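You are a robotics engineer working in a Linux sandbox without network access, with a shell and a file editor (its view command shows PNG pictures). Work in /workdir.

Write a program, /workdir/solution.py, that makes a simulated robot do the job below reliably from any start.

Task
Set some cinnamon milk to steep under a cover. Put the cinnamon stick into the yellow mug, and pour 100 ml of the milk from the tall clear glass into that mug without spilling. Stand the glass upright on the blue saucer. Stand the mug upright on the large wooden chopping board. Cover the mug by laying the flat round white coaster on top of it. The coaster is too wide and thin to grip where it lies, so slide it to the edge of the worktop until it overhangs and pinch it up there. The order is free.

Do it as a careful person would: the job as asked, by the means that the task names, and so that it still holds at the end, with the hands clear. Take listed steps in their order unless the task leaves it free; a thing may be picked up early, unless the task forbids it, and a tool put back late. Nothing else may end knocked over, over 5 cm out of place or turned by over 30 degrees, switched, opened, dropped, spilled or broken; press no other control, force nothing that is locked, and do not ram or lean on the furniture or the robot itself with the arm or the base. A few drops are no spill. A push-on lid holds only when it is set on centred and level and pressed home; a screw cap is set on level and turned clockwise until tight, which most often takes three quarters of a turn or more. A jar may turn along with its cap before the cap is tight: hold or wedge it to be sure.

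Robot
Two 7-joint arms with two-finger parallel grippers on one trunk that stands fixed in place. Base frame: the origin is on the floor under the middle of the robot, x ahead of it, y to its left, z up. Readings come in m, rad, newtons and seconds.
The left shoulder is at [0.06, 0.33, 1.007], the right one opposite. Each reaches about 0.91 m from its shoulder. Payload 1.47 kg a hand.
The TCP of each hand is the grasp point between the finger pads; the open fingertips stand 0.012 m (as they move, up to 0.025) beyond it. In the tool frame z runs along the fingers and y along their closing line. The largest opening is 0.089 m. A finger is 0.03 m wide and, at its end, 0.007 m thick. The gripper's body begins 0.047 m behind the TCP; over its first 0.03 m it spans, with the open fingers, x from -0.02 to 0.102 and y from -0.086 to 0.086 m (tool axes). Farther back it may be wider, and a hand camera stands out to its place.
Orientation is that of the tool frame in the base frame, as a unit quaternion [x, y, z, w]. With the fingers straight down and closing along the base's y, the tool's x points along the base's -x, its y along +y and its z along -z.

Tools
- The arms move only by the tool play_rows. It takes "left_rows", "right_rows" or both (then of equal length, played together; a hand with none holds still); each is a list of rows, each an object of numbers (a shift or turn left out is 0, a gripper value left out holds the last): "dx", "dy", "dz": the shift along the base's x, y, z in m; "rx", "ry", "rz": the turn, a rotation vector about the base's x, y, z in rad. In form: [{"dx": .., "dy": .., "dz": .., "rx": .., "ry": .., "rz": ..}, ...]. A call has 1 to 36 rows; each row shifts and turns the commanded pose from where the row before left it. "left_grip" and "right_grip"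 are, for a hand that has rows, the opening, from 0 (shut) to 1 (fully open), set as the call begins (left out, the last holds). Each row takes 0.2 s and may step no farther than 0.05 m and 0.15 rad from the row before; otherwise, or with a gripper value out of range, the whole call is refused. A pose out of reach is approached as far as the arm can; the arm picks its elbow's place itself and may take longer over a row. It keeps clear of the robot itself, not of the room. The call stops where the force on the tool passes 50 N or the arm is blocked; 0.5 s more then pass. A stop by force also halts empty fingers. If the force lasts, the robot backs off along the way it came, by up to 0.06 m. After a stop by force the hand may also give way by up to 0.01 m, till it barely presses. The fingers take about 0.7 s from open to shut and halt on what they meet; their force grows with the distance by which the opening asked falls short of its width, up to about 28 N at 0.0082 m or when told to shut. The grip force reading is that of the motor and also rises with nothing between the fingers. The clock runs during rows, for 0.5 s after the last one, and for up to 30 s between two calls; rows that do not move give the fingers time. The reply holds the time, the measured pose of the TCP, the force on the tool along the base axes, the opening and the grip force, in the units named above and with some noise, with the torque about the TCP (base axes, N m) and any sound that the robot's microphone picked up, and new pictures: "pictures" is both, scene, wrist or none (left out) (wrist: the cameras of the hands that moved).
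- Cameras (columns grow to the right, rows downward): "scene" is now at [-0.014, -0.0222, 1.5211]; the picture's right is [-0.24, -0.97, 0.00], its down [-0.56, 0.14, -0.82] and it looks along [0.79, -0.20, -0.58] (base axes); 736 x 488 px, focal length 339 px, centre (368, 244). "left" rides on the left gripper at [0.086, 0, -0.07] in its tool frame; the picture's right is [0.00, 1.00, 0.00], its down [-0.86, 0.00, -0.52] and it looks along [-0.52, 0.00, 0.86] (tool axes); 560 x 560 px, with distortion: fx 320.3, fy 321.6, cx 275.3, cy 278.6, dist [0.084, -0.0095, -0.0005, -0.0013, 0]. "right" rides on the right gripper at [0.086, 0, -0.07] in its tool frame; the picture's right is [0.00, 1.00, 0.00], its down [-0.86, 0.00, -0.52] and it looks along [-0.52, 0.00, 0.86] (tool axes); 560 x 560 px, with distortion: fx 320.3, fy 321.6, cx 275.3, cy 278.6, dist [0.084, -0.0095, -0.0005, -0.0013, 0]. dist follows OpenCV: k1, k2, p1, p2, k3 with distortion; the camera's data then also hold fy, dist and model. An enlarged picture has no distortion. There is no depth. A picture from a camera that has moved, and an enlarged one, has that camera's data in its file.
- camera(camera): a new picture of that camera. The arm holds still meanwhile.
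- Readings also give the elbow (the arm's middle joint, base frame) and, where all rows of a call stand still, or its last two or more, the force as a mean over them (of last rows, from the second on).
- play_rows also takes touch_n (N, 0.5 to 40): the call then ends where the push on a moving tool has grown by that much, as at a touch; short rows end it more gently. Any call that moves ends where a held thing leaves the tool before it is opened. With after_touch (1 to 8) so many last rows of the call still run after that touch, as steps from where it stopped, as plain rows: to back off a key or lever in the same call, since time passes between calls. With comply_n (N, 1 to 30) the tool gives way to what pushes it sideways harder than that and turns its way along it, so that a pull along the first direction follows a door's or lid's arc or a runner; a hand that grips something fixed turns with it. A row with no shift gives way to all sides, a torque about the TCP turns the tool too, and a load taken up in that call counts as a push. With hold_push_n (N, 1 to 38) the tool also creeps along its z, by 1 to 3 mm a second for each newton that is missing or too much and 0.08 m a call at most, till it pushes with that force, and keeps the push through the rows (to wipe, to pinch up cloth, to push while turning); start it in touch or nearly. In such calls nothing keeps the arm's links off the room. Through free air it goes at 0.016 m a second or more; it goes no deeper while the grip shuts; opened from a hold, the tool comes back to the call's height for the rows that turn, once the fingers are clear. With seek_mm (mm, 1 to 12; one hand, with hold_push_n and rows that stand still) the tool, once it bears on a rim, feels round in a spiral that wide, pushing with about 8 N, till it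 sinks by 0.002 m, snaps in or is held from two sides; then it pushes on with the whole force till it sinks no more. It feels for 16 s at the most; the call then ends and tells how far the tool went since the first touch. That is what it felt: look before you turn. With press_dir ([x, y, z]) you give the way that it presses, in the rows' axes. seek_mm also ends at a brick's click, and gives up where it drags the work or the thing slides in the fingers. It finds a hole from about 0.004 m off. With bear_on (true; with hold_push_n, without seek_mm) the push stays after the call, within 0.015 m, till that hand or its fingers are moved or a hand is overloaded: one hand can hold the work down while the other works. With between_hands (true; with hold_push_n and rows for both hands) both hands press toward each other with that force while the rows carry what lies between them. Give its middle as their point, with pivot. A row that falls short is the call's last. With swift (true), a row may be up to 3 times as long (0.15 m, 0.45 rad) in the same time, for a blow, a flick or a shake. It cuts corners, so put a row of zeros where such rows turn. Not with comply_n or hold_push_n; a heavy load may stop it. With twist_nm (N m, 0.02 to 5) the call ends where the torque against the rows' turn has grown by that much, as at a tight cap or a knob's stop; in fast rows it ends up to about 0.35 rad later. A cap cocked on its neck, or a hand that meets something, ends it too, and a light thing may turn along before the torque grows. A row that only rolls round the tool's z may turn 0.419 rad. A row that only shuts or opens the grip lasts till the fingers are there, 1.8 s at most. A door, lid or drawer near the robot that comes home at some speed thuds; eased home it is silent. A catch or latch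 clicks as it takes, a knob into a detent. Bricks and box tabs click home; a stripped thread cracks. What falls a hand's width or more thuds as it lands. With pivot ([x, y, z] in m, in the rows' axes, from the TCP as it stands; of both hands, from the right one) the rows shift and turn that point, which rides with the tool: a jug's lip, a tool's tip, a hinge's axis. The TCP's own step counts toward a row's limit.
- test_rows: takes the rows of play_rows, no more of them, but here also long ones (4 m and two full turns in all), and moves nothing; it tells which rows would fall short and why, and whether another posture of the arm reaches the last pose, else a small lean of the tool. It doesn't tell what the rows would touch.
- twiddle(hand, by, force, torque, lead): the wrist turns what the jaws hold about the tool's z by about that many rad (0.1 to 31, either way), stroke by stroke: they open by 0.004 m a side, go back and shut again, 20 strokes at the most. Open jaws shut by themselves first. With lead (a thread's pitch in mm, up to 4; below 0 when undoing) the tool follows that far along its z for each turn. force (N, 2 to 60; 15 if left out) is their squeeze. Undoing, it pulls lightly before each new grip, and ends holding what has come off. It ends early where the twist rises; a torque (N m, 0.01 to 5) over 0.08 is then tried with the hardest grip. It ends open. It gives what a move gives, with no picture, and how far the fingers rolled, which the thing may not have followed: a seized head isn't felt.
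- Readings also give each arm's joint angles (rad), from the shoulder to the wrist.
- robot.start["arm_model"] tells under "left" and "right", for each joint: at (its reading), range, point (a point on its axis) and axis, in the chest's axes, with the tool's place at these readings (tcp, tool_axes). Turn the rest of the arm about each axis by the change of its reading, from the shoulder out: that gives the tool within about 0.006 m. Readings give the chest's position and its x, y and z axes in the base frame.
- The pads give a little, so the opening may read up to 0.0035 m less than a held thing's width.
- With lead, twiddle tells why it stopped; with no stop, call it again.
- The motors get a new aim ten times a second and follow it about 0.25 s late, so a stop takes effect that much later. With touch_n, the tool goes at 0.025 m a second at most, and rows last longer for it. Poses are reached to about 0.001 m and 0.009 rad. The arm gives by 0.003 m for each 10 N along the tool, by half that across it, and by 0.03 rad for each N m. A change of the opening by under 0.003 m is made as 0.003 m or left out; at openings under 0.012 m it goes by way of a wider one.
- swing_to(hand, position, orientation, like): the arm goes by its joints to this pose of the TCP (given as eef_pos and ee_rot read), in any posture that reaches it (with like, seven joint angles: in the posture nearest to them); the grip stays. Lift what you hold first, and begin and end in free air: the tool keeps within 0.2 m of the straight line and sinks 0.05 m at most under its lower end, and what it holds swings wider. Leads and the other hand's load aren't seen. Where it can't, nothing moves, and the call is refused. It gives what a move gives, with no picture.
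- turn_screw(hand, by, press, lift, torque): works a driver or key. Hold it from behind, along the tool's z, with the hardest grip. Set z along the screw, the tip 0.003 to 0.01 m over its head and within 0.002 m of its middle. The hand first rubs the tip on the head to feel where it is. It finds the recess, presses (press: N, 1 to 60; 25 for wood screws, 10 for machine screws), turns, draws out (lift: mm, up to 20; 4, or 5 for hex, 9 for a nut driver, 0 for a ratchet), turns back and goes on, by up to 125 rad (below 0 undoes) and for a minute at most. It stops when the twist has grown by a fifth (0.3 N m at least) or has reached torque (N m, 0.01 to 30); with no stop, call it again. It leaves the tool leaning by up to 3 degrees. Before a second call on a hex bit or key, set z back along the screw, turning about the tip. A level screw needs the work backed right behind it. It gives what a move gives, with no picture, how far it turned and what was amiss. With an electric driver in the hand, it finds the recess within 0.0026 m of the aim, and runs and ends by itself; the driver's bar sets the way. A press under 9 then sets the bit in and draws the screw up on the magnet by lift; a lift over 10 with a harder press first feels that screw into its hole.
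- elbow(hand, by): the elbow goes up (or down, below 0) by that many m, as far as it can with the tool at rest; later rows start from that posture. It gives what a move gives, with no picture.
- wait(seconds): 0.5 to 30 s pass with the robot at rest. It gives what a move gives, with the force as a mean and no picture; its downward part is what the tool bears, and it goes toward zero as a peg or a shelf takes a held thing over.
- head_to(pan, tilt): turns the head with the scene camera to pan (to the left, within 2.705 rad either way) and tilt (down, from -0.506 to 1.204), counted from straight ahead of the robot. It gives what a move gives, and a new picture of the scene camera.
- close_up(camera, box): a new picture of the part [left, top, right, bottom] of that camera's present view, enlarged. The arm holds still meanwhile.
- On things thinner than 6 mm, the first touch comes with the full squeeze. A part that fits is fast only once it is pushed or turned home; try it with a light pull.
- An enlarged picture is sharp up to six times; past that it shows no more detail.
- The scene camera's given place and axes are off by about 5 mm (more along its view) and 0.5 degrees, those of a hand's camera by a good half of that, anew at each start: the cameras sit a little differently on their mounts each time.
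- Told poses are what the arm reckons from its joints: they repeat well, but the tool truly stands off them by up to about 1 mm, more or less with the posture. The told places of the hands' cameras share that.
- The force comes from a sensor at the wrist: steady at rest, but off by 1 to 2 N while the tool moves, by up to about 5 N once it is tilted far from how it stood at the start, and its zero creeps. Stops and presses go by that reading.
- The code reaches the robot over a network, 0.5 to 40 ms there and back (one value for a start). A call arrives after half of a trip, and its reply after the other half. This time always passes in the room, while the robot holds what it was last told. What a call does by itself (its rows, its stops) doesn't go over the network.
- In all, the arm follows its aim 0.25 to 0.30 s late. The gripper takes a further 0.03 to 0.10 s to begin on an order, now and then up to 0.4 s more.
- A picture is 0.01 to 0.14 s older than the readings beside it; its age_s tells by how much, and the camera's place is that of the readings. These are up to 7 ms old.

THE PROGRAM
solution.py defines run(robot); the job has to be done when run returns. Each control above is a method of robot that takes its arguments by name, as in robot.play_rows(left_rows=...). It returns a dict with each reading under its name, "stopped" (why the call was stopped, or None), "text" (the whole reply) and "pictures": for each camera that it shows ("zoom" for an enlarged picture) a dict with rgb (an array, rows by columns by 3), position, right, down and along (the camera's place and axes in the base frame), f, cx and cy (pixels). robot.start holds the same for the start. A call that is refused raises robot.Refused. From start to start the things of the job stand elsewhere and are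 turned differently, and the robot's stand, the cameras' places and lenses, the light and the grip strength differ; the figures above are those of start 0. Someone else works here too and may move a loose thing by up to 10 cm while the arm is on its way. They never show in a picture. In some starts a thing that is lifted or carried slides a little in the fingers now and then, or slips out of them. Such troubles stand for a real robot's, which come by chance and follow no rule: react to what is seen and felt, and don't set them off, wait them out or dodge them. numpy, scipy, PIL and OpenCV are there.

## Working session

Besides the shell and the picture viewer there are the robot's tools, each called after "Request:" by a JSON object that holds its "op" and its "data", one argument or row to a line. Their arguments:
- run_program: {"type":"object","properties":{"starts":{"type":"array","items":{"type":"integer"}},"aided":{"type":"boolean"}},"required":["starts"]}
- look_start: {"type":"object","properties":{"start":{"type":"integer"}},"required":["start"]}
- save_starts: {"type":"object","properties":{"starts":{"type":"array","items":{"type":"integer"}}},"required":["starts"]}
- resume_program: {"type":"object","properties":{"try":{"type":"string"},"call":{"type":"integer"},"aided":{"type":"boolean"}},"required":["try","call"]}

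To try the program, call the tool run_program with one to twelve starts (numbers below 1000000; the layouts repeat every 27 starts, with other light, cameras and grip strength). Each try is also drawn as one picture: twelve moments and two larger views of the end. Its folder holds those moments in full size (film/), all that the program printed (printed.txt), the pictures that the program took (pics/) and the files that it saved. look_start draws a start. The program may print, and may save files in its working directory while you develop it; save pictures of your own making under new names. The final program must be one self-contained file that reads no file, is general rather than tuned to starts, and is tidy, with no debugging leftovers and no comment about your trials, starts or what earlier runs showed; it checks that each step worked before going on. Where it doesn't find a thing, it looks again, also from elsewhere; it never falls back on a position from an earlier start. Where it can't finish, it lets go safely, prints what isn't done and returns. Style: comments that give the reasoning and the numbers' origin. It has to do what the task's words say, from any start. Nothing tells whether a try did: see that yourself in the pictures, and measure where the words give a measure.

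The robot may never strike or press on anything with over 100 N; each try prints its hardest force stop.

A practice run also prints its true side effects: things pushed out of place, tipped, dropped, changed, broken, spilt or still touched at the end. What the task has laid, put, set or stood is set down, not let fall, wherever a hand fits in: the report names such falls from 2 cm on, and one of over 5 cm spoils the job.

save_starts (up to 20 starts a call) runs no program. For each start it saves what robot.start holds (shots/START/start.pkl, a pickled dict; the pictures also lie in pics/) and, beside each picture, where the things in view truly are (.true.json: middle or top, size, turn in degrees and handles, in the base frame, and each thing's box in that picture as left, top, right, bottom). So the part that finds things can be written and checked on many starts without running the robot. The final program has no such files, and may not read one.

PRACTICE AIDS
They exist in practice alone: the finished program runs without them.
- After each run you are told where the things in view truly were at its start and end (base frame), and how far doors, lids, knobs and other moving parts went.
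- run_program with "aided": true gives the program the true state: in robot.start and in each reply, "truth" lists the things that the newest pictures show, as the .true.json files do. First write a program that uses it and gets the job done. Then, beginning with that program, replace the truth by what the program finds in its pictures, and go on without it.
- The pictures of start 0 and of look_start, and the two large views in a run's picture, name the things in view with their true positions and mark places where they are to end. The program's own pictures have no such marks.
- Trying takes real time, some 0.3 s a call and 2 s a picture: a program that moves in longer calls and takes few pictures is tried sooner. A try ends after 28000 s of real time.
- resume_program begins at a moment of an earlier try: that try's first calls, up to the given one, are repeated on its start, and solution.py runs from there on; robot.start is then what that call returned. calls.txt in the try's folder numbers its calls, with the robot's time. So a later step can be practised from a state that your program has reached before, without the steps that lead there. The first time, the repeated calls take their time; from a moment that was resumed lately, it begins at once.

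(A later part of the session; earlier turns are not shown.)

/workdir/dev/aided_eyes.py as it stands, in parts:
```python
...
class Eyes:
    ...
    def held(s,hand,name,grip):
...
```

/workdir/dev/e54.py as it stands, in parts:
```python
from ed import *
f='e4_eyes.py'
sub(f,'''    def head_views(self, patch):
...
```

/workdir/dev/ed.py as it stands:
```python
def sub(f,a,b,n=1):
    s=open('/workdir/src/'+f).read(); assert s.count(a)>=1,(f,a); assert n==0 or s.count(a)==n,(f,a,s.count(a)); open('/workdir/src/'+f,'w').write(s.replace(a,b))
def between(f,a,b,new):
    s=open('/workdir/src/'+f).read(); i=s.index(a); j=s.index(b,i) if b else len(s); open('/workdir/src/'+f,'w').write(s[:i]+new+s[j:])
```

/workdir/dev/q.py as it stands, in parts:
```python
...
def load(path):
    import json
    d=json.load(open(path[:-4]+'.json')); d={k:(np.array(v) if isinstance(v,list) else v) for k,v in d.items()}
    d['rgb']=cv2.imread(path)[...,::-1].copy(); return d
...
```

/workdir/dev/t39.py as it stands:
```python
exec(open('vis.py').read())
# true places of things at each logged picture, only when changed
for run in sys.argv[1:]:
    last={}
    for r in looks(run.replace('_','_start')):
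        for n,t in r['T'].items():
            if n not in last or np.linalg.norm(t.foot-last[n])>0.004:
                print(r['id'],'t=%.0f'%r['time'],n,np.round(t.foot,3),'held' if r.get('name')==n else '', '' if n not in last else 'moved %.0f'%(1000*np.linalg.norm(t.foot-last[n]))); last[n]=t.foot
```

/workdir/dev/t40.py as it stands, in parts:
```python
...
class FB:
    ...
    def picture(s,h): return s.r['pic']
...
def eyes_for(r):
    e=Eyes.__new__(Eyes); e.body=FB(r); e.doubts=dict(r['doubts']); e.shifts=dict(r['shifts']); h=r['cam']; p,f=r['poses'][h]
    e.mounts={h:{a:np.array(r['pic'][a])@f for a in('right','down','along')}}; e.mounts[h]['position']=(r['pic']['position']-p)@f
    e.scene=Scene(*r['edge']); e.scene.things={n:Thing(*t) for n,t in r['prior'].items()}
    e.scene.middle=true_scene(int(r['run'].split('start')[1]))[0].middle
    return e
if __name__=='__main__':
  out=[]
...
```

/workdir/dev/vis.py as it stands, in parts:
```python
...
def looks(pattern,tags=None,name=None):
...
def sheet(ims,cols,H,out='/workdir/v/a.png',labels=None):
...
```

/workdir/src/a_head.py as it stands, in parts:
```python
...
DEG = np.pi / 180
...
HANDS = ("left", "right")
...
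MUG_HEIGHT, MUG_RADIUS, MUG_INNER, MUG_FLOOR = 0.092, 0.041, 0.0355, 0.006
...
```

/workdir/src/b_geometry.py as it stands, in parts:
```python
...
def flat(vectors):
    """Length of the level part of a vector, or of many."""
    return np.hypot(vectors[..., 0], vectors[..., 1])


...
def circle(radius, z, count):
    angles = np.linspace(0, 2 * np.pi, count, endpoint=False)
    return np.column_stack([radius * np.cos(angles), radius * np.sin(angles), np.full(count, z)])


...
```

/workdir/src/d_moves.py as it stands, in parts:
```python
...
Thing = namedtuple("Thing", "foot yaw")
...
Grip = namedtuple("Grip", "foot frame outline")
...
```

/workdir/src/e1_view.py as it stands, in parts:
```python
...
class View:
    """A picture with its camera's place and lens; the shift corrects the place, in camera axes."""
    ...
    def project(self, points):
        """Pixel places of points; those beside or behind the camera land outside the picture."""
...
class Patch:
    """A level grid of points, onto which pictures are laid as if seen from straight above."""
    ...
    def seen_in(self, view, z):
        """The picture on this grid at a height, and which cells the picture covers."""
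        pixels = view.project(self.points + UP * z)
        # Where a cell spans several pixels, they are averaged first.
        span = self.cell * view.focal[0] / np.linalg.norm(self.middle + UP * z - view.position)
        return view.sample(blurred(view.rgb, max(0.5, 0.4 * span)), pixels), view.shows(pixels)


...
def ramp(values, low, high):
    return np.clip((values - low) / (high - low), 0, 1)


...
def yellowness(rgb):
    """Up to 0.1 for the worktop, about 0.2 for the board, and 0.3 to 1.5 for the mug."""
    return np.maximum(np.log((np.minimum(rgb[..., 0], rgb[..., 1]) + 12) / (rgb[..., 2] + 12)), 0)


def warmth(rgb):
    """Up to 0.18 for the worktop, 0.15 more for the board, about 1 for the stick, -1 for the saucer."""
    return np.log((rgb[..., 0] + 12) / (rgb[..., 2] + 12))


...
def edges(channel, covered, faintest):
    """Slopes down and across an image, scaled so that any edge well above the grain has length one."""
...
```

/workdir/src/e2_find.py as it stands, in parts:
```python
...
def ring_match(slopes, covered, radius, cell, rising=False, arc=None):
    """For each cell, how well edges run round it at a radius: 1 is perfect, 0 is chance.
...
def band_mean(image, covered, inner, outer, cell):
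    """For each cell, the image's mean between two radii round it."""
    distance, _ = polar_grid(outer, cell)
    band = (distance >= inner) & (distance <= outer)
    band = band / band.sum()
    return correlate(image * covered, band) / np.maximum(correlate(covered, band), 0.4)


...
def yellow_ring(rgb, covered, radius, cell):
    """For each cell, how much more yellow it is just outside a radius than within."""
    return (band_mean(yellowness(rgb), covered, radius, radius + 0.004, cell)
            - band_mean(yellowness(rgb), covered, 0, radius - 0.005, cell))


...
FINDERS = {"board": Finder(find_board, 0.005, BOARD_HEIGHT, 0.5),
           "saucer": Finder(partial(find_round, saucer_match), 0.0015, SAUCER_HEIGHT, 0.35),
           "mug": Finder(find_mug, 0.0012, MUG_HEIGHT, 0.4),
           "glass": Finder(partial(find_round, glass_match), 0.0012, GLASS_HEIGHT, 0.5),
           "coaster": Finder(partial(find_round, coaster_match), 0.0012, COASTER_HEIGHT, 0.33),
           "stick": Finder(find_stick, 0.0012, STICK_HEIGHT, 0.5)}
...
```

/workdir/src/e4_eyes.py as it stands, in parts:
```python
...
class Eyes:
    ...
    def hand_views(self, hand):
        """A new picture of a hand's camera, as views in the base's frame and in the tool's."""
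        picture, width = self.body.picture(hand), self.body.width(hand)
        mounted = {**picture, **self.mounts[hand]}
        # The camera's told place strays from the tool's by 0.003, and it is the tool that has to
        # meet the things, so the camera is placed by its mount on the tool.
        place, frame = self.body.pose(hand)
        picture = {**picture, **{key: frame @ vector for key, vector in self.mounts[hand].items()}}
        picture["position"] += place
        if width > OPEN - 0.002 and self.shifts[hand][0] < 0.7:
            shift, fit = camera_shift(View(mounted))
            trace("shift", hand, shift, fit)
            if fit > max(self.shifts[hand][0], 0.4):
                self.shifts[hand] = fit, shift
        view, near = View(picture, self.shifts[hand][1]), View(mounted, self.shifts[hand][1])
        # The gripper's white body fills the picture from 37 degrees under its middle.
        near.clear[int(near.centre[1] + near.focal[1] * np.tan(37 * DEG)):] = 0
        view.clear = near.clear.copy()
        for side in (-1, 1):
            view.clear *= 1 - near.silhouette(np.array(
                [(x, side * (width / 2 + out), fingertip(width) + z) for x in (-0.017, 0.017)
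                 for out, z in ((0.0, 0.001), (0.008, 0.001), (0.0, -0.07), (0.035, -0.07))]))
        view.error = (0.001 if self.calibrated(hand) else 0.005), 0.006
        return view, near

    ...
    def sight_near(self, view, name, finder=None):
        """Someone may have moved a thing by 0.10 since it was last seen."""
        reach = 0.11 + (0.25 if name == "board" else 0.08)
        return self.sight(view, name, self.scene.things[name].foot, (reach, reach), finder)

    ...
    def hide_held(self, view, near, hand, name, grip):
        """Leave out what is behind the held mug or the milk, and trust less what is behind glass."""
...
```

```bash
cd /workdir/dev; export OMP_NUM_THREADS=1; python t40.py '03[467]_start*' > /tmp/before.txt & 
sleep 5; cat > e64.py <<'EOF'
from ed import *
sub('e4_eyes.py','''        # The gripper's white body fills the picture from 37 degrees under its middle.
        near.clear[int(near.centre[1] + near.focal[1] * np.tan(37 * DEG)):] = 0
''','''        # The gripper's white body, which begins 0.047 behind the TCP, fills the bottom of the picture.
        near.clear[int(near.project(np.array([0.03, 0.0, -0.045]))[1]):] = 0
''')
EOF
PYTHONPATH=. python e64.py; python t40.py '03[467]_start*' > /tmp/after.txt; wait; for f in before after; do echo $f; grep "> saucer" /tmp/$f.txt | awk '{print $1,$6,$9,$12,$14}' | sort -k3 -n -r | head -12 | tr '\n' ';'; echo; grep -v "> saucer" /tmp/$f.txt | grep -v "change 0$" | awk '$NF>10 || $NF=="None"' ; done
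```

```text
before
037_138:42 0.28 105 66 None;037_138:104 0.11 102 67 None;037_138:135 0.16 100 66 None;037_138:73 0.29 98 65 None;037_138:197 0.27 97 65 None;037_138:259 0.33 95 63 None;037_138:166 0.37 95 63 None;037_138:228 0.42 92 62 None;037_138:40 0.63 66 33 33;037_138:133 0.60 66 33 33;037_138:102 0.55 66 33 33;037_138:71 0.65 65 33 32;
034_111:78 glass -> mug knee score 0.31 raw err 1 prior err 2 change None
034_112:30 glass -> mug  score 0.32 raw err 4 prior err 3 change None
034_112:58 glass -> mug  score 0.35 raw err 6 prior err 3 change None
034_127:21 mug -> board  score -0.08 raw err 422 prior err 7 change None
036_114:25 mug -> board  score 0.26 raw err 14 prior err 3 change None
036_114:88 glass -> mug knee score 0.39 raw err 3 prior err 3 change None
036_116:30 glass -> mug  score 0.39 raw err 4 prior err 1 change None
036_119:43 glass -> mug  score 0.39 raw err 5 prior err 0 change None
036_123:34 glass -> mug  score 0.32 raw err 4 prior err 1 change None
036_124:33 glass -> mug  score 0.40 raw err 4 prior err 3 change None
036_125:80 glass -> mug knee score 0.38 raw err 3 prior err 1 change None
036_129:31 glass -> mug  score 0.47 raw err 88 prior err 3 change 86
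036_129:33 glass -> mug  score 0.47 raw err 6 prior err 71 change 65
036_129:35 glass -> mug  score 0.19 raw err 223 prior err 4 change None
037_125:57 stick -> mug  score 0.31 raw err 214 prior err 2 change None
037_125:86 glass -> mug knee score 0.32 raw err 3 prior err 6 change None
037_131:48 glass -> mug knee score 0.31 raw err 2 prior err 2 change None
037_136:33 glass -> mug  score 0.36 raw err 6 prior err 2 change None
037_136:51 glass -> mug  score 0.32 raw err 6 prior err 2 change None
037_139:48 glass -> mug knee score 0.35 raw err 2 prior err 2 change None
037_141:25 mug -> board  score 0.31 raw err 11 prior err 2 change None
after
037_138:104 0.04 258 67 None;037_138:42 0.12 66 66 None;037_136:64 0.63 40 40 0;037_138:71 0.66 33 33 0;037_138:40 0.55 33 33 0;037_138:133 0.53 33 33 0;037_138:102 0.40 33 33 None;037_138:195 0.61 32 32 0;037_138:164 0.59 32 32 0;037_138:257 0.68 31 31 0;037_138:226 0.69 30 30 0;037_136:62 0.60 18 18 0;
034_111:78 glass -> mug knee score 0.31 raw err 1 prior err 2 change None
034_112:30 glass -> mug  score 0.32 raw err 4 prior err 3 change None
034_112:58 glass -> mug  score 0.35 raw err 6 prior err 3 change None
034_127:21 mug -> board  score -0.08 raw err 420 prior err 7 change None
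036_114:25 mug -> board  score 0.27 raw err 14 prior err 3 change None
036_114:88 glass -> mug knee score 0.39 raw err 3 prior err 3 change None
036_116:30 glass -> mug  score 0.39 raw err 4 prior err 1 change None
036_119:43 glass -> mug  score 0.39 raw err 5 prior err 0 change None
036_123:34 glass -> mug  score 0.32 raw err 4 prior err 1 change None
036_124:33 glass -> mug  score 0.40 raw err 4 prior err 3 change None
036_125:80 glass -> mug knee score 0.38 raw err 3 prior err 1 change None
036_129:31 glass -> mug  score 0.47 raw err 88 prior err 3 change 86
036_129:33 glass -> mug  score 0.47 raw err 6 prior err 71 change 65
036_129:35 glass -> mug  score 0.19 raw err 223 prior err 4 change None
037_125:57 stick -> mug  score 0.31 raw err 214 prior err 2 change None
037_125:86 glass -> mug knee score 0.32 raw err 3 prior err 6 change None
037_131:48 glass -> mug knee score 0.31 raw err 2 prior err 2 change None
037_136:33 glass -> mug  score 0.36 raw err 6 prior err 2 change None
037_136:51 glass -> mug  score 0.32 raw err 6 prior err 2 change None
037_139:48 glass -> mug knee score 0.35 raw err 2 prior err 2 change None
037_141:25 mug -> board  score 0.32 raw err 11 prior err 2 change None
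```

```bash
cd /workdir/dev; export OMP_NUM_THREADS=1; grep -v "^shift" ../runs/036_start129/trace.txt | cut -c1-150 | sed -n '/^PIC 30/,/^PIC 39/p'; cat > t65.py <<'EOF'
exec(open('t40.py').read().split("if __name__")[0])
ims=[];lab=[]
for a in sys.argv[2:]:
    run,k=a.split(':'); r=list(looks(run.replace('_','_start')))[int(k)-1]
    e=eyes_for(r); e.scene.milk=160; view,near=e.hand_views(r['cam'])
    if r.get('name'): e.hide_held(view,near,r['cam'],r['name'],Grip(*r['grip']))
    im=np.ascontiguousarray((view.rgb*(0.6+0.4*view.clear[...,None])).astype(np.uint8))
    for foot,col in ((r['T'].get('mug',Thing(np.zeros(3),0)).foot,(255,0,0)),(e.sight_near(view,'mug',FINDERS['mug']._replace(least=-1)).thing.foot,(0,0,255))):
        for p in view.project(foot+circle(MUG_INNER,MUG_HEIGHT,40)): cv2.circle(im,tuple(int(x) for x in p),1,col,-1)
    ims.append(im); lab.append(a)
sheet(ims,int(sys.argv[1]),400,labels=lab)
EOF
python t65.py 4 036_129:31 036_129:33 036_129:35 037_125:57
```

```text
PIC 30 right advance/pour_milk/convey/unshifted/secure/regard/seat/hand_views t=186.1
  seat glass 0.6316 [-0.0004 -0.     -0.0002] 0.0
PIC 31 right advance/pour_milk/moved/look_at/hand_views t=186.1
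  sight mug 0.4744 0.0049 [ 0.5956 -0.6405  0.    ] 0.928
convey glass False 191.5 [-2.6, 0.6, -3.2] 28.1
PIC 32 right advance/pour_milk/convey/unshifted/secure/regard/seat/hand_views t=191.5
  seat glass 0.6412 [0.0005 0.     0.0002] 0.0
PIC 33 right advance/pour_milk/moved/look_at/hand_views t=191.5
  sight mug 0.5729 0.0027 [ 0.6498 -0.6011  0.    ] 0.928
convey glass False 201.7 [-2.7, 0.6, -3.1] 28.1
PIC 34 right advance/pour_milk/convey/unshifted/secure/regard/seat/hand_views t=201.7
  seat glass 0.675 [-0.0004 -0.     -0.0002] 0.0
PIC 35 right advance/pour_milk/moved/look_at/hand_views t=201.7
  sight mug 0.1201 0.004 [ 0.5354 -0.6649  0.    ] 0.928
PIC 36 scene advance/pour_milk/moved/look_at/head_views t=203.5
PIC 37 zoom advance/pour_milk/moved/look_at t=203.5
  sight mug 0.2462 0.0321 [ 0.65  -0.599  0.   ] 0.928
PIC 38 right advance/pour_milk/pour/unshifted/secure/regard/seat/hand_views t=209.8
  seat glass 0.7814 [ 0.0003 -0.      0.    ] 0.0
PIC 39 right advance/pour_milk/pour/moved/look_at/hand_views t=209.8
```

View /workdir/v/a.png

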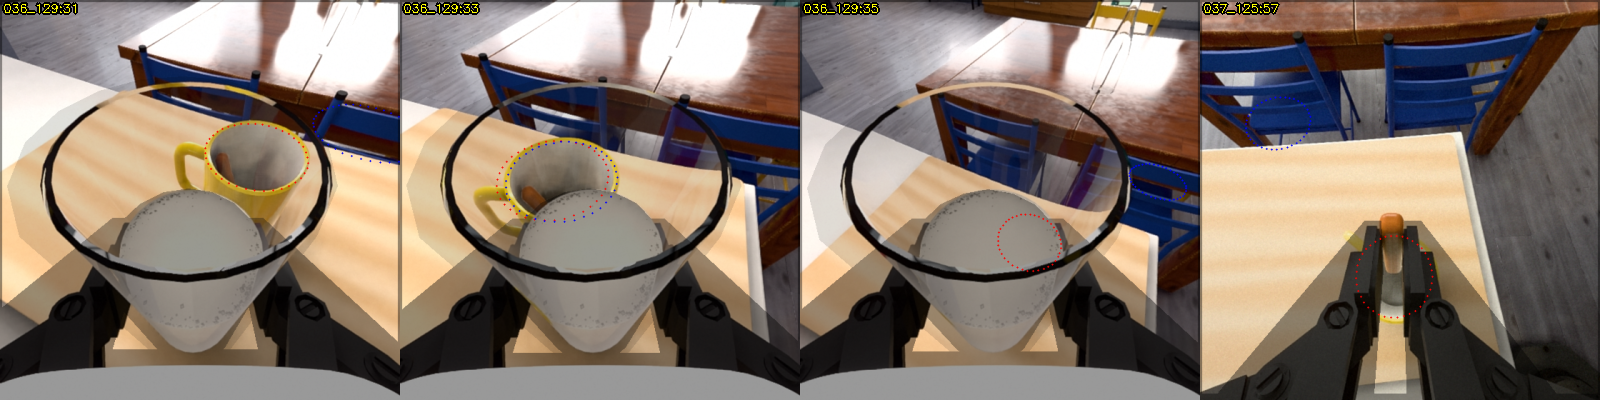

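```bash
cd /workdir/dev; export OMP_NUM_THREADS=1; python t39.py 037_125 | sed -n 7,22p; grep -v "^shift\|^  sight\|survey" ../runs/037_start125/trace.txt | cut -c1-150 | sed -n '/^STEP stick/,/^STEP pour/p'; python t39.py 037_132 | sed -n 7,16p; grep -v "^shift\|survey" ../runs/037_start132/trace.txt | grep -v "sight [bgcm]\|sight sau"| cut -c1-150 | sed -n '/^STEP stick/,/^STEP pour/p'
```

```text
037_125:19 t=76 mug [0.751 0.326 0.929] held moved 19
037_125:20 t=90 mug [0.807 0.051 0.943] held moved 280
037_125:22 t=99 mug [0.808 0.052 0.928]  moved 15
037_125:25 t=126 stick [0.824 0.045 1.104] held moved 500
037_125:26 t=161 stick [0.547 0.419 0.91 ]  moved 504
037_125:40 t=217 stick [0.538 0.366 0.91 ]  moved 54
037_125:57 t=284 stick [0.814 0.044 1.107] held moved 468
037_125:60 t=296 stick [0.817 0.041 0.968]  moved 139
037_125:66 t=323 glass [0.52  0.665 0.929] held moved 19
037_125:67 t=351 glass [0.832 0.146 0.955] held moved 606
037_125:69 t=357 glass [0.823 0.136 0.973] held moved 22
037_125:72 t=379 glass [0.827 0.148 0.956] held moved 21
037_125:73 t=399 glass [0.491 0.324 0.945] held moved 379
037_125:74 t=404 glass [0.387 0.376 0.944] held moved 116
037_125:76 t=414 glass [0.388 0.376 0.916]  moved 28
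037_125:82 t=438 glass [0.389 0.375 0.937] held moved 21
STEP stick_to_mug 101.3
begin left 1.4116 [-1.8675 -0.8193  1.2298  1.5346  0.1211  2.0758  1.7809] 1
PIC 23 left advance/stick_to_mug/reach/look_round/hand_views t=106.9
PIC 24 left advance/stick_to_mug/reach/find/look_at/hand_views t=110.3
stick touch [0.0001 0.0007 0.0003] [-0.9, 0.5, 0.7]
grip stick 0.0115 24.0
PIC 25 left advance/stick_to_mug/moved/look_at/hand_views t=125.8
stick in True [0.0004 0.0002 0.0595] [0.0, 0.2, 0.9]
TROUBLE Trouble('the stick met something on its way into the mug') 129.9 
middle -0.09
begin right 0.0464 [-0.0239  0.5809  0.6999  1.227  -0.654   0.5229  0.3545] 1
begin right 0.091 [-0.4273  0.6891  1.6588  1.7395 -0.2025  0.6208 -0.6045] 1
begin right 0.0661 [-0.9282  0.5873  1.7324  1.8329  0.0031  0.6009 -0.7353] 1
STEP stick_to_mug 185.5
begin left 1.3509 [-0.6366 -0.329   0.1076  2.0073  0.6693  1.2123 -1.2762] 1
PIC 38 left advance/stick_to_mug/reach/look_round/hand_views t=194.9
PIC 39 left advance/stick_to_mug/reach/find/look_at/hand_views t=197.7
stick touch [ 0.0002 -0.0003 -0.0003] [0.7, -0.1, 0.9]
grip stick 0.0 19.3
TROUBLE Trouble('the jaws shut to 0.000 m, which is not the stick') 204.7 
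middle -0.09
begin right 0.0463 [-0.0239  0.5809  0.6999  1.227  -0.654   0.5229  0.3545] 1
begin right 0.0912 [-0.4206  0.6927  1.6566  1.7358 -0.2094  0.622  -0.6003] 1
begin right 0.0665 [-0.9277  0.5877  1.7321  1.8326  0.0023  0.601  -0.7347] 1
begin right 0.0859 [-0.0266  0.8709  1.538   1.4345 -0.501   0.7302 -0.4583] 1
begin left 0.1064 [-0.5667 -0.7939 -0.3915  2.4031  0.5691  0.9258 -1.1456] 1
begin left 0.0579 [-0.3751 -0.6835 -0.0682  2.3539  0.8991  1.1409 -1.3837] 1
STEP stick_to_mug 261.0
begin left 1.6758 [-0.0422 -0.0451  0.1218  1.527  -0.2124  2.1028 -0.4766] 1
PIC 55 left advance/stick_to_mug/reach/look_round/hand_views t=265.8
PIC 56 left advance/stick_to_mug/reach/find/look_at/hand_views t=269.0
stick touch [-0.     -0.0005 -0.0005] [-0.5, -0.2, 1.2]
grip stick 0.0115 23.9
PIC 57 left advance/stick_to_mug/moved/look_at/hand_views t=284.3
PIC 58 scene advance/stick_to_mug/moved/look_at/head_views t=285.9
PIC 59 zoom advance/stick_to_mug/moved/look_at t=285.9
stick in False [-0.0003 -0.0002  0.0001] [1.2, 0.3, -0.3]
PIC 60 left advance/stick_to_mug/look_round/hand_views t=295.6
begin left 0.0532 [-0.0434  0.147   0.1153  1.6118  0.8945  0.8453 -1.2477] 1
PIC 61 left advance/stick_to_mug/look_out/look_round/hand_views t=301.1
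STEP pour_milk 301.1
037_132:19 t=83 mug [0.71  0.136 0.93 ] held moved 20
037_132:20 t=95 mug [ 0.617 -0.086  0.945] held moved 241
037_132:22 t=104 mug [ 0.616 -0.087  0.928]  moved 17
037_132:25 t=136 stick [0.55  0.308 0.91 ]  moved 57
037_132:55 t=267 stick [ 0.621 -0.078  1.088] held moved 431
037_132:56 t=277 stick [ 0.625 -0.074  0.969]  moved 119
037_132:61 t=305 glass [0.733 0.456 0.93 ] held moved 20
037_132:62 t=327 glass [0.609 0.003 0.953] held moved 470
037_132:64 t=333 glass [ 0.608 -0.005  0.971] held moved 20
037_132:67 t=356 glass [0.609 0.004 0.954] held moved 19
STEP stick_to_mug 106.3
begin right 1.0746 [ 0.3162  0.0535  0.7846  1.7106 -0.8687  1.0814  1.3588] 1
PIC 23 right advance/stick_to_mug/reach/look_round/hand_views t=111.0
  sight stick 0.9693 0.0037 [0.5653 0.2503 0.    ] 0.91
PIC 24 right advance/stick_to_mug/reach/find/look_at/hand_views t=115.2
  sight stick 0.9212 0.0022 [0.566  0.2525 0.    ] 0.91
stick touch [ 0.0003 -0.0003 -0.0005] [0.0, 0.6, 1.5]
grip stick 0.0 20.6
TROUBLE Trouble('the jaws shut to 0.000 m, which is not the stick') 122.9 
middle 0.31
  sight stick 0.0 0.0302 [ 0.687 -0.6    0.   ] 0.91
  sight stick 0.0 0.0243 [ 0.687 -0.2    0.   ] 0.91
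  sight stick 0.9443 0.0216 [0.5508 0.3107 0.    ] 0.91
  sight stick 0.9312 0.0213 [0.5495 0.3068 0.    ] 0.91
begin left 0.0988 [-0.304   0.2322  0.7363  1.5825  0.705   0.7635 -1.1482] 1
  sight stick 0.0 0.0038 [ 0.707 -0.13   0.   ] 0.91
begin right 0.0637 [ 0.0682  0.6118  1.2481  1.462  -1.0627  0.5997  0.6011] 1
  sight stick 0.9404 0.0034 [0.5491 0.3078 0.    ] 0.91
begin left 0.0686 [-0.208  -1.1421  0.3602  2.6159  0.7985  0.7747 -0.5862] 1
  sight stick 0.7582 0.0039 [0.5498 0.307  0.    ] 0.91
STEP stick_to_mug 172.8
begin right 1.2413 [ 0.3597  0.0582  0.7824  1.7115 -0.8647  1.0442 -1.8152] 1
PIC 37 right advance/stick_to_mug/reach/look_round/hand_views t=183.8
  sight stick 0.9558 0.0053 [0.5492 0.3069 0.    ] 0.91
PIC 38 right advance/stick_to_mug/reach/find/look_at/hand_views t=188.2
  sight stick 0.4502 0.0061 [0.548  0.3078 0.    ] 0.91
PIC 39 scene advance/stick_to_mug/reach/find/look_at/head_views t=189.4
PIC 40 zoom advance/stick_to_mug/reach/find/look_at t=189.4
  sight stick 0.0 0.0216 [0.5491 0.3078 0.    ] 0.91
TROUBLE Trouble('the stick is not where it was') 189.4 
middle 0.31
  sight stick 0.0 0.0302 [ 0.687 -0.6    0.   ] 0.91
  sight stick 0.0 0.0243 [ 0.687 -0.2    0.   ] 0.91
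  sight stick 0.9754 0.0216 [0.5508 0.3108 0.    ] 0.91
  sight stick 0.9685 0.0213 [0.5495 0.3068 0.    ] 0.91
begin left 0.099 [-0.304   0.2322  0.7363  1.5825  0.705   0.7635 -1.1482] 1
  sight stick 0.0 0.0038 [ 0.707 -0.128  0.   ] 0.91
begin right 0.0659 [ 0.0603  0.6047  1.2511  1.4721 -1.0581  0.595   0.6023] 1
  sight stick 0.9453 0.0034 [0.5492 0.3082 0.    ] 0.91
begin left 0.0688 [-0.208  -1.1421  0.3602  2.6159  0.7985  0.7747 -0.5862] 1
  sight stick 0.7732 0.0039 [0.5499 0.3068 0.    ] 0.91
STEP stick_to_mug 235.6
begin right 1.4643 [ 0.3625  0.0575  0.7806  1.7114 -0.8651  1.0489  1.3305] 1
PIC 53 right advance/stick_to_mug/reach/look_round/hand_views t=244.7
  sight stick 0.9517 0.0039 [0.5487 0.3057 0.    ] 0.91
PIC 54 right advance/stick_to_mug/reach/find/look_at/hand_views t=249.0
  sight stick 0.9155 0.0022 [0.5494 0.3077 0.    ] 0.91
stick touch [-0.0006  0.0003 -0.0005] [0.5, 0.9, 1.3]
grip stick 0.0117 27.1
PIC 55 right advance/stick_to_mug/moved/look_at/hand_views t=267.0
stick in False [ 0.0003 -0.0003  0.0003] [-0.1, 0.2, 0.4]
PIC 56 right advance/stick_to_mug/look_round/hand_views t=276.7
STEP pour_milk 278.8
```

```bash
cd /workdir/dev; export OMP_NUM_THREADS=1; cat > t66.py <<'EOF'
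exec(open('vis.py').read())
last={};run=None
for r in looks(sys.argv[1]):
    if r['run']!=run: run=r['run']; last={}; held=set()
    if r.get('name'): held.add(r['name'])
    for n,t in r['T'].items():
        d=min(np.linalg.norm(r['poses'][h][0]-t.foot) for h in HANDS)
        if n in last and flat(t.foot-last[n][0])>0.015 and n not in held and not(n=='coaster' and 'slide_coaster' in r['stack'] and 'look_out' in r['stack']):
            d1=min(np.linalg.norm(r['poses'][h][0]-last[n][0]) for h in HANDS)
            print(r['id'],n,'moved %.0f'%(1000*flat(t.foot-last[n][0])),'turn %.0f'%((t.yaw-last[n][4])/DEG),'t %.0f..%.0f'%(last[n][1],r['time']),'tcp %.2f -> %.2f'%(last[n][2],d1),last[n][3],'->','/'.join(r['stack'][3:-1]))
        last[n]=(t.foot,r['time'],d,'/'.join(r['stack'][3:-1]),t.yaw)
        if r.get('name')!=n: held.discard(n)
EOF
python t66.py '0[23]*_start*'; ls ../runs | grep -c "^0[23]"
```

```text
025_4:50 stick moved 83 turn -1 t 279..297 tcp 0.10 -> 0.51 stick_to_mug/reach/find/look_at -> 
027_2:20 stick moved 74 turn -1 t 98..118 tcp 0.10 -> 0.72 stick_to_mug/reach/find/look_at -> 
027_2:43 stick moved 15 turn 5 t 234..256 tcp 0.11 -> 0.11 pour_milk/pour/moved/look_at -> pour_milk/secure/regard/seat
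027_9:26 stick moved 74 turn -2 t 145..150 tcp 0.02 -> 0.08 mug_to_board/pick_vessel/secure/regard/seat -> mug_to_board/deliver/convey/secure/regard/seat
031_19:54 stick moved 117 turn 6 t 300..306 tcp 0.02 -> 0.13 mug_to_board/pick_vessel/secure/regard/seat -> mug_to_board/deliver/convey/secure/regard/seat
031_5:13 mug moved 100 turn 0 t 50..54 tcp 0.27 -> 0.13 mug_to_board/pick_vessel/reach/look_round -> mug_to_board/pick_vessel/reach/find/look_at
031_5:36 saucer moved 93 turn 0 t 108..244 tcp 0.29 -> 0.10 stick_to_mug/reach/find/look_at -> pour_milk/deliver/convey/secure/regard/seat
032_16:34 stick moved 15 turn 6 t 179..202 tcp 0.12 -> 0.12 pour_milk/pour/moved/look_at -> pour_milk/secure/regard/seat
033_25:32 stick moved 15 turn 0 t 186..208 tcp 0.13 -> 0.13 pour_milk/pour/moved/look_at -> pour_milk/secure/regard/seat
033_26:17 mug moved 53 turn 0 t 88..92 tcp 0.27 -> 0.13 mug_to_board/pick_vessel/reach/look_round -> mug_to_board/pick_vessel/reach/find/look_at
034_116:39 glass moved 44 turn 19 t 269..290 tcp 0.14 -> 0.43 pour_milk/deliver/stand/gauge/gauge -> survey
034_116:39 saucer moved 60 turn 19 t 269..290 tcp 0.15 -> 0.44 pour_milk/deliver/stand/gauge/gauge -> survey
034_120:44 coaster moved 64 turn 12 t 275..293 tcp 0.15 -> 0.73 slide_coaster/reach/find/look_at -> survey
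036_119:14 mug moved 64 turn 1 t 45..48 tcp 0.30 -> 0.13 mug_to_board/pick_vessel/reach/look_round -> mug_to_board/pick_vessel/reach/find/look_at
036_121:14 mug moved 57 turn -3 t 46..51 tcp 0.30 -> 0.13 mug_to_board/pick_vessel/reach/look_round -> mug_to_board/pick_vessel/reach/find/look_at
036_123:17 mug moved 76 turn -5 t 66..69 tcp 0.28 -> 0.13 mug_to_board/pick_vessel/reach/look_round -> mug_to_board/pick_vessel/reach/find/look_at
036_128:14 mug moved 57 turn -2 t 46..50 tcp 0.30 -> 0.13 mug_to_board/pick_vessel/reach/look_round -> mug_to_board/pick_vessel/reach/find/look_at
036_129:32 mug moved 21 turn 27 t 186..192 tcp 0.14 -> 0.11 pour_milk/moved/look_at -> pour_milk/convey/unshifted/secure/regard/seat
037_125:40 stick moved 54 turn 5 t 198..217 tcp 0.10 -> 0.75 stick_to_mug/reach/find/look_at -> survey
037_132:25 stick moved 57 turn 5 t 115..136 tcp 0.10 -> 0.63 stick_to_mug/reach/find/look_at -> survey
037_134:18 mug moved 55 turn 1 t 80..83 tcp 0.27 -> 0.13 mug_to_board/pick_vessel/reach/look_round -> mug_to_board/pick_vessel/reach/find/look_at
89
```

```bash
cd /workdir/dev; export OMP_NUM_THREADS=1; cat > t67.py <<'EOF'
exec(open('t40.py').read().split("if __name__")[0])
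def variants(view,patch,z):
    rgb,cov=patch.seen_in(view,z+MUG_HEIGHT); y=yellowness(rgb); sl=edges(y,cov,0.03); c=patch.cell
    base=ring_match(sl,cov,MUG_INNER,c,rising=True); yr=ramp(yellow_ring(rgb,cov,MUG_INNER,c),0.04,0.16)
    pure=(np.abs(np.log((rgb[...,0]+12)/(rgb[...,1]+12)))<0.25)
    share=band_mean((y>0.3)&pure,cov,MUG_INNER,MUG_INNER+0.004,c)
    blue=band_mean(warmth(rgb)<-0.3,cov,0,MUG_INNER-0.005,c)
    return base*yr,share,blue
out=[]
for r in looks(sys.argv[1]):
    if 'prior' not in r or 'mug' not in r['prior'] or 'mug' not in r['T'] or r['tag'] in('seat','gauge') or r['cam']=='scene' or r.get('name')=='mug': continue
    if 'coaster' in r['prior'] and r['prior']['coaster'][0][2]>0.96: continue
    t=r['T']['mug'].foot; z=0.928 if t[2]>0.92 else 0.91
    if r['cam']=='zoom': view=View(r['pic'])
    else:
        e=eyes_for(r); e.scene.milk=160; view,near=e.hand_views(r['cam'])
        if r.get('name'): e.hide_held(view,near,r['cam'],r['name'],Grip(*r['grip']))
    patch=Patch(t,0,(0.19,0.19),0.0012)
    if not patch.seen_in(view,z+MUG_HEIGHT)[1].any(): continue
    m,share,blue=variants(view,patch,z); d=flat(patch.points-t)
    i=np.unravel_index(np.argmax(np.where(d<0.016,m,-9)),m.shape); j=np.unravel_index(np.argmax(np.where(d>0.03,m,-9)),m.shape)
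    m2=m*ramp(blue,0.3,0.1); k=np.unravel_index(np.argmax(np.where(d>0.03,m2,-9)),m.shape)
    out.append((r['id'],r['cam']=='zoom',r.get('name'),'pour' in r['stack'],m[i],share[i],blue[i],m[j],share[j],blue[j],d[j],m2[k],share[k],d[k]))
pickle.dump(out,open(sys.argv[2],'wb'))
EOF
python t67.py '03[246]_start*' /tmp/m1.pkl & python t67.py '03[37]_start*' /tmp/m2.pkl; wait; python - <<'EOF'
import pickle,numpy as np
O=pickle.load(open('/tmp/m1.pkl','rb'))+pickle.load(open('/tmp/m2.pkl','rb'))
np.set_printoptions(precision=2,suppress=True,linewidth=170)
for key in sorted({(o[1],str(o[2]),o[3]) for o in O}):
    A=np.array([o[4:] for o in O if (o[1],str(o[2]),o[3])==key]); g=A[:,0]>0.3
    print(key,len(A),'true',np.percentile(A[:,0],[0,2,10,50]),'share',np.percentile(A[g,1],[0,2,10,50]),'blue',np.percentile(A[g,2],[98,100]),'false',np.percentile(A[:,3],[50,90,98,100]),'false2',np.percentile(A[:,7],[50,90,98,100]))
for o in sorted(O,key=lambda o:-o[7])[:15]: print(o[:4],np.array(o[4:]))
print()
for o in sorted(O,key=lambda o:-o[11])[:8]: print(o[:4],np.array(o[4:]))
EOF
```

```text
(False, 'None', False) 1039 true [ 0.    0.   -0.    0.79] share [0.41 0.64 0.83 0.96] blue [0. 0.] false [0.3  0.41 0.47 0.55] false2 [0.29 0.4  0.47 0.55]
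(False, 'coaster', False) 55 true [0.68 0.69 0.73 0.86] share [0.68 0.7  0.74 0.93] blue [0. 0.] false [0.38 0.42 0.5  0.51] false2 [0.38 0.42 0.5  0.51]
(False, 'glass', False) 124 true [0.   0.   0.   0.44] share [0.19 0.56 0.66 0.8 ] blue [0. 0.] false [0.32 0.41 0.48 0.52] false2 [0.31 0.4  0.43 0.5 ]
(False, 'glass', True) 66 true [0.26 0.32 0.38 0.65] share [0.49 0.5  0.67 0.87] blue [0. 0.] false [0.32 0.43 0.48 0.51] false2 [0.3  0.43 0.48 0.51]
(False, 'stick', False) 57 true [0.13 0.66 0.83 0.89] share [0.77 0.79 0.87 0.96] blue [0. 0.] false [0.37 0.44 0.48 0.5 ] false2 [0.36 0.42 0.48 0.5 ]
(True, 'None', False) 103 true [0.  0.  0.  0.8] share [0.76 0.78 0.85 0.92] blue [0. 0.] false [0.28 0.48 0.51 0.51] false2 [0.28 0.48 0.51 0.51]
(True, 'glass', False) 18 true [ 0.    0.   -0.    0.29] share [0.46 0.48 0.56 0.87] blue [0. 0.] false [0.21 0.29 0.33 0.35] false2 [0.21 0.29 0.33 0.35]Traceback (most recent call last):
  File "<stdin>", line 6, in <module>
    return _quantile_unchecked(
        a, q, axis, out, overwrite_input, method, keepdims, weights)
    return _ureduce(a,
                    func=_quantile_ureduce_func,
    ...<5 lines>...
                    overwrite_input=overwrite_input,
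                    method=method)
    r = func(a, **kwargs)
    result = _quantile(arr,
                       quantiles=q,
    ...<2 lines>...
                       out=out,
                       weights=wgt)
    slices_having_nans = np.isnan(arr[-1, ...])
                                  ~~~^^^^^^^^^
IndexError: index -1 is out of bounds for axis 0 with size 0
```

```bash
cd /workdir; ls; wc -l src/*.py; cat build.py; ls runs | tail -30
```

```text
build.py
dev
pics
runs
shots
solution.py
src
start0
v
    48 src/a_head.py
   114 src/b_geometry.py
   231 src/c_plan.py
   521 src/d_moves.py
   112 src/e1_view.py
   233 src/e2_find.py
   171 src/e3_fit.py
   255 src/e4_eyes.py
   104 src/f_body.py
   564 src/g_job.py
  2353 total
import sys,re
mode=sys.argv[1]
R=lambda f:open('/workdir/'+f).read()
parts=[R('src/'+f) for f in('a_head.py','b_geometry.py','c_plan.py','d_moves.py')]
if mode=='aided': parts+=[R('dev/aided_eyes.py')]
else: parts+=[R('src/'+f) for f in('e1_view.py','e2_find.py','e3_fit.py','e4_eyes.py')]
parts+=[R('src/f_body.py'),R('src/g_job.py')]
s=parts[0]+'\n\n\n'.join(p.strip('\n') for p in parts[1:])+'\n'
if mode=='final':
    s=''.join(l for l in s.splitlines(True) if not re.match(r'\s*trace\(',l))
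else:
    s+='''

np.set_printoptions(precision=4,suppress=True,linewidth=170)
def trace(*a):
    t=" ".join(map(str,[round(float(x),4) if isinstance(x,float) else x for x in a]))
    open("trace.txt","a").write(t+"\\n")
'''
    if mode=='dev': s+=R('dev/logger.py')
    for f in sys.argv[2:]: s+=R(f)
open('/workdir/solution.py','w').write(s)
compile(s,'solution','exec'); print(len(s.splitlines()),'lines')
034_start116
034_start118
034_start120
034_start126
034_start127
035_start120
036_start114
036_start116
036_start117
036_start119
036_start121
036_start122
036_start123
036_start124
036_start125
036_start128
036_start129
036_start130
037_start125
037_start131
037_start132
037_start133
037_start134
037_start135
037_start136
037_start137
037_start138
037_start139
037_start140
037_start141
```

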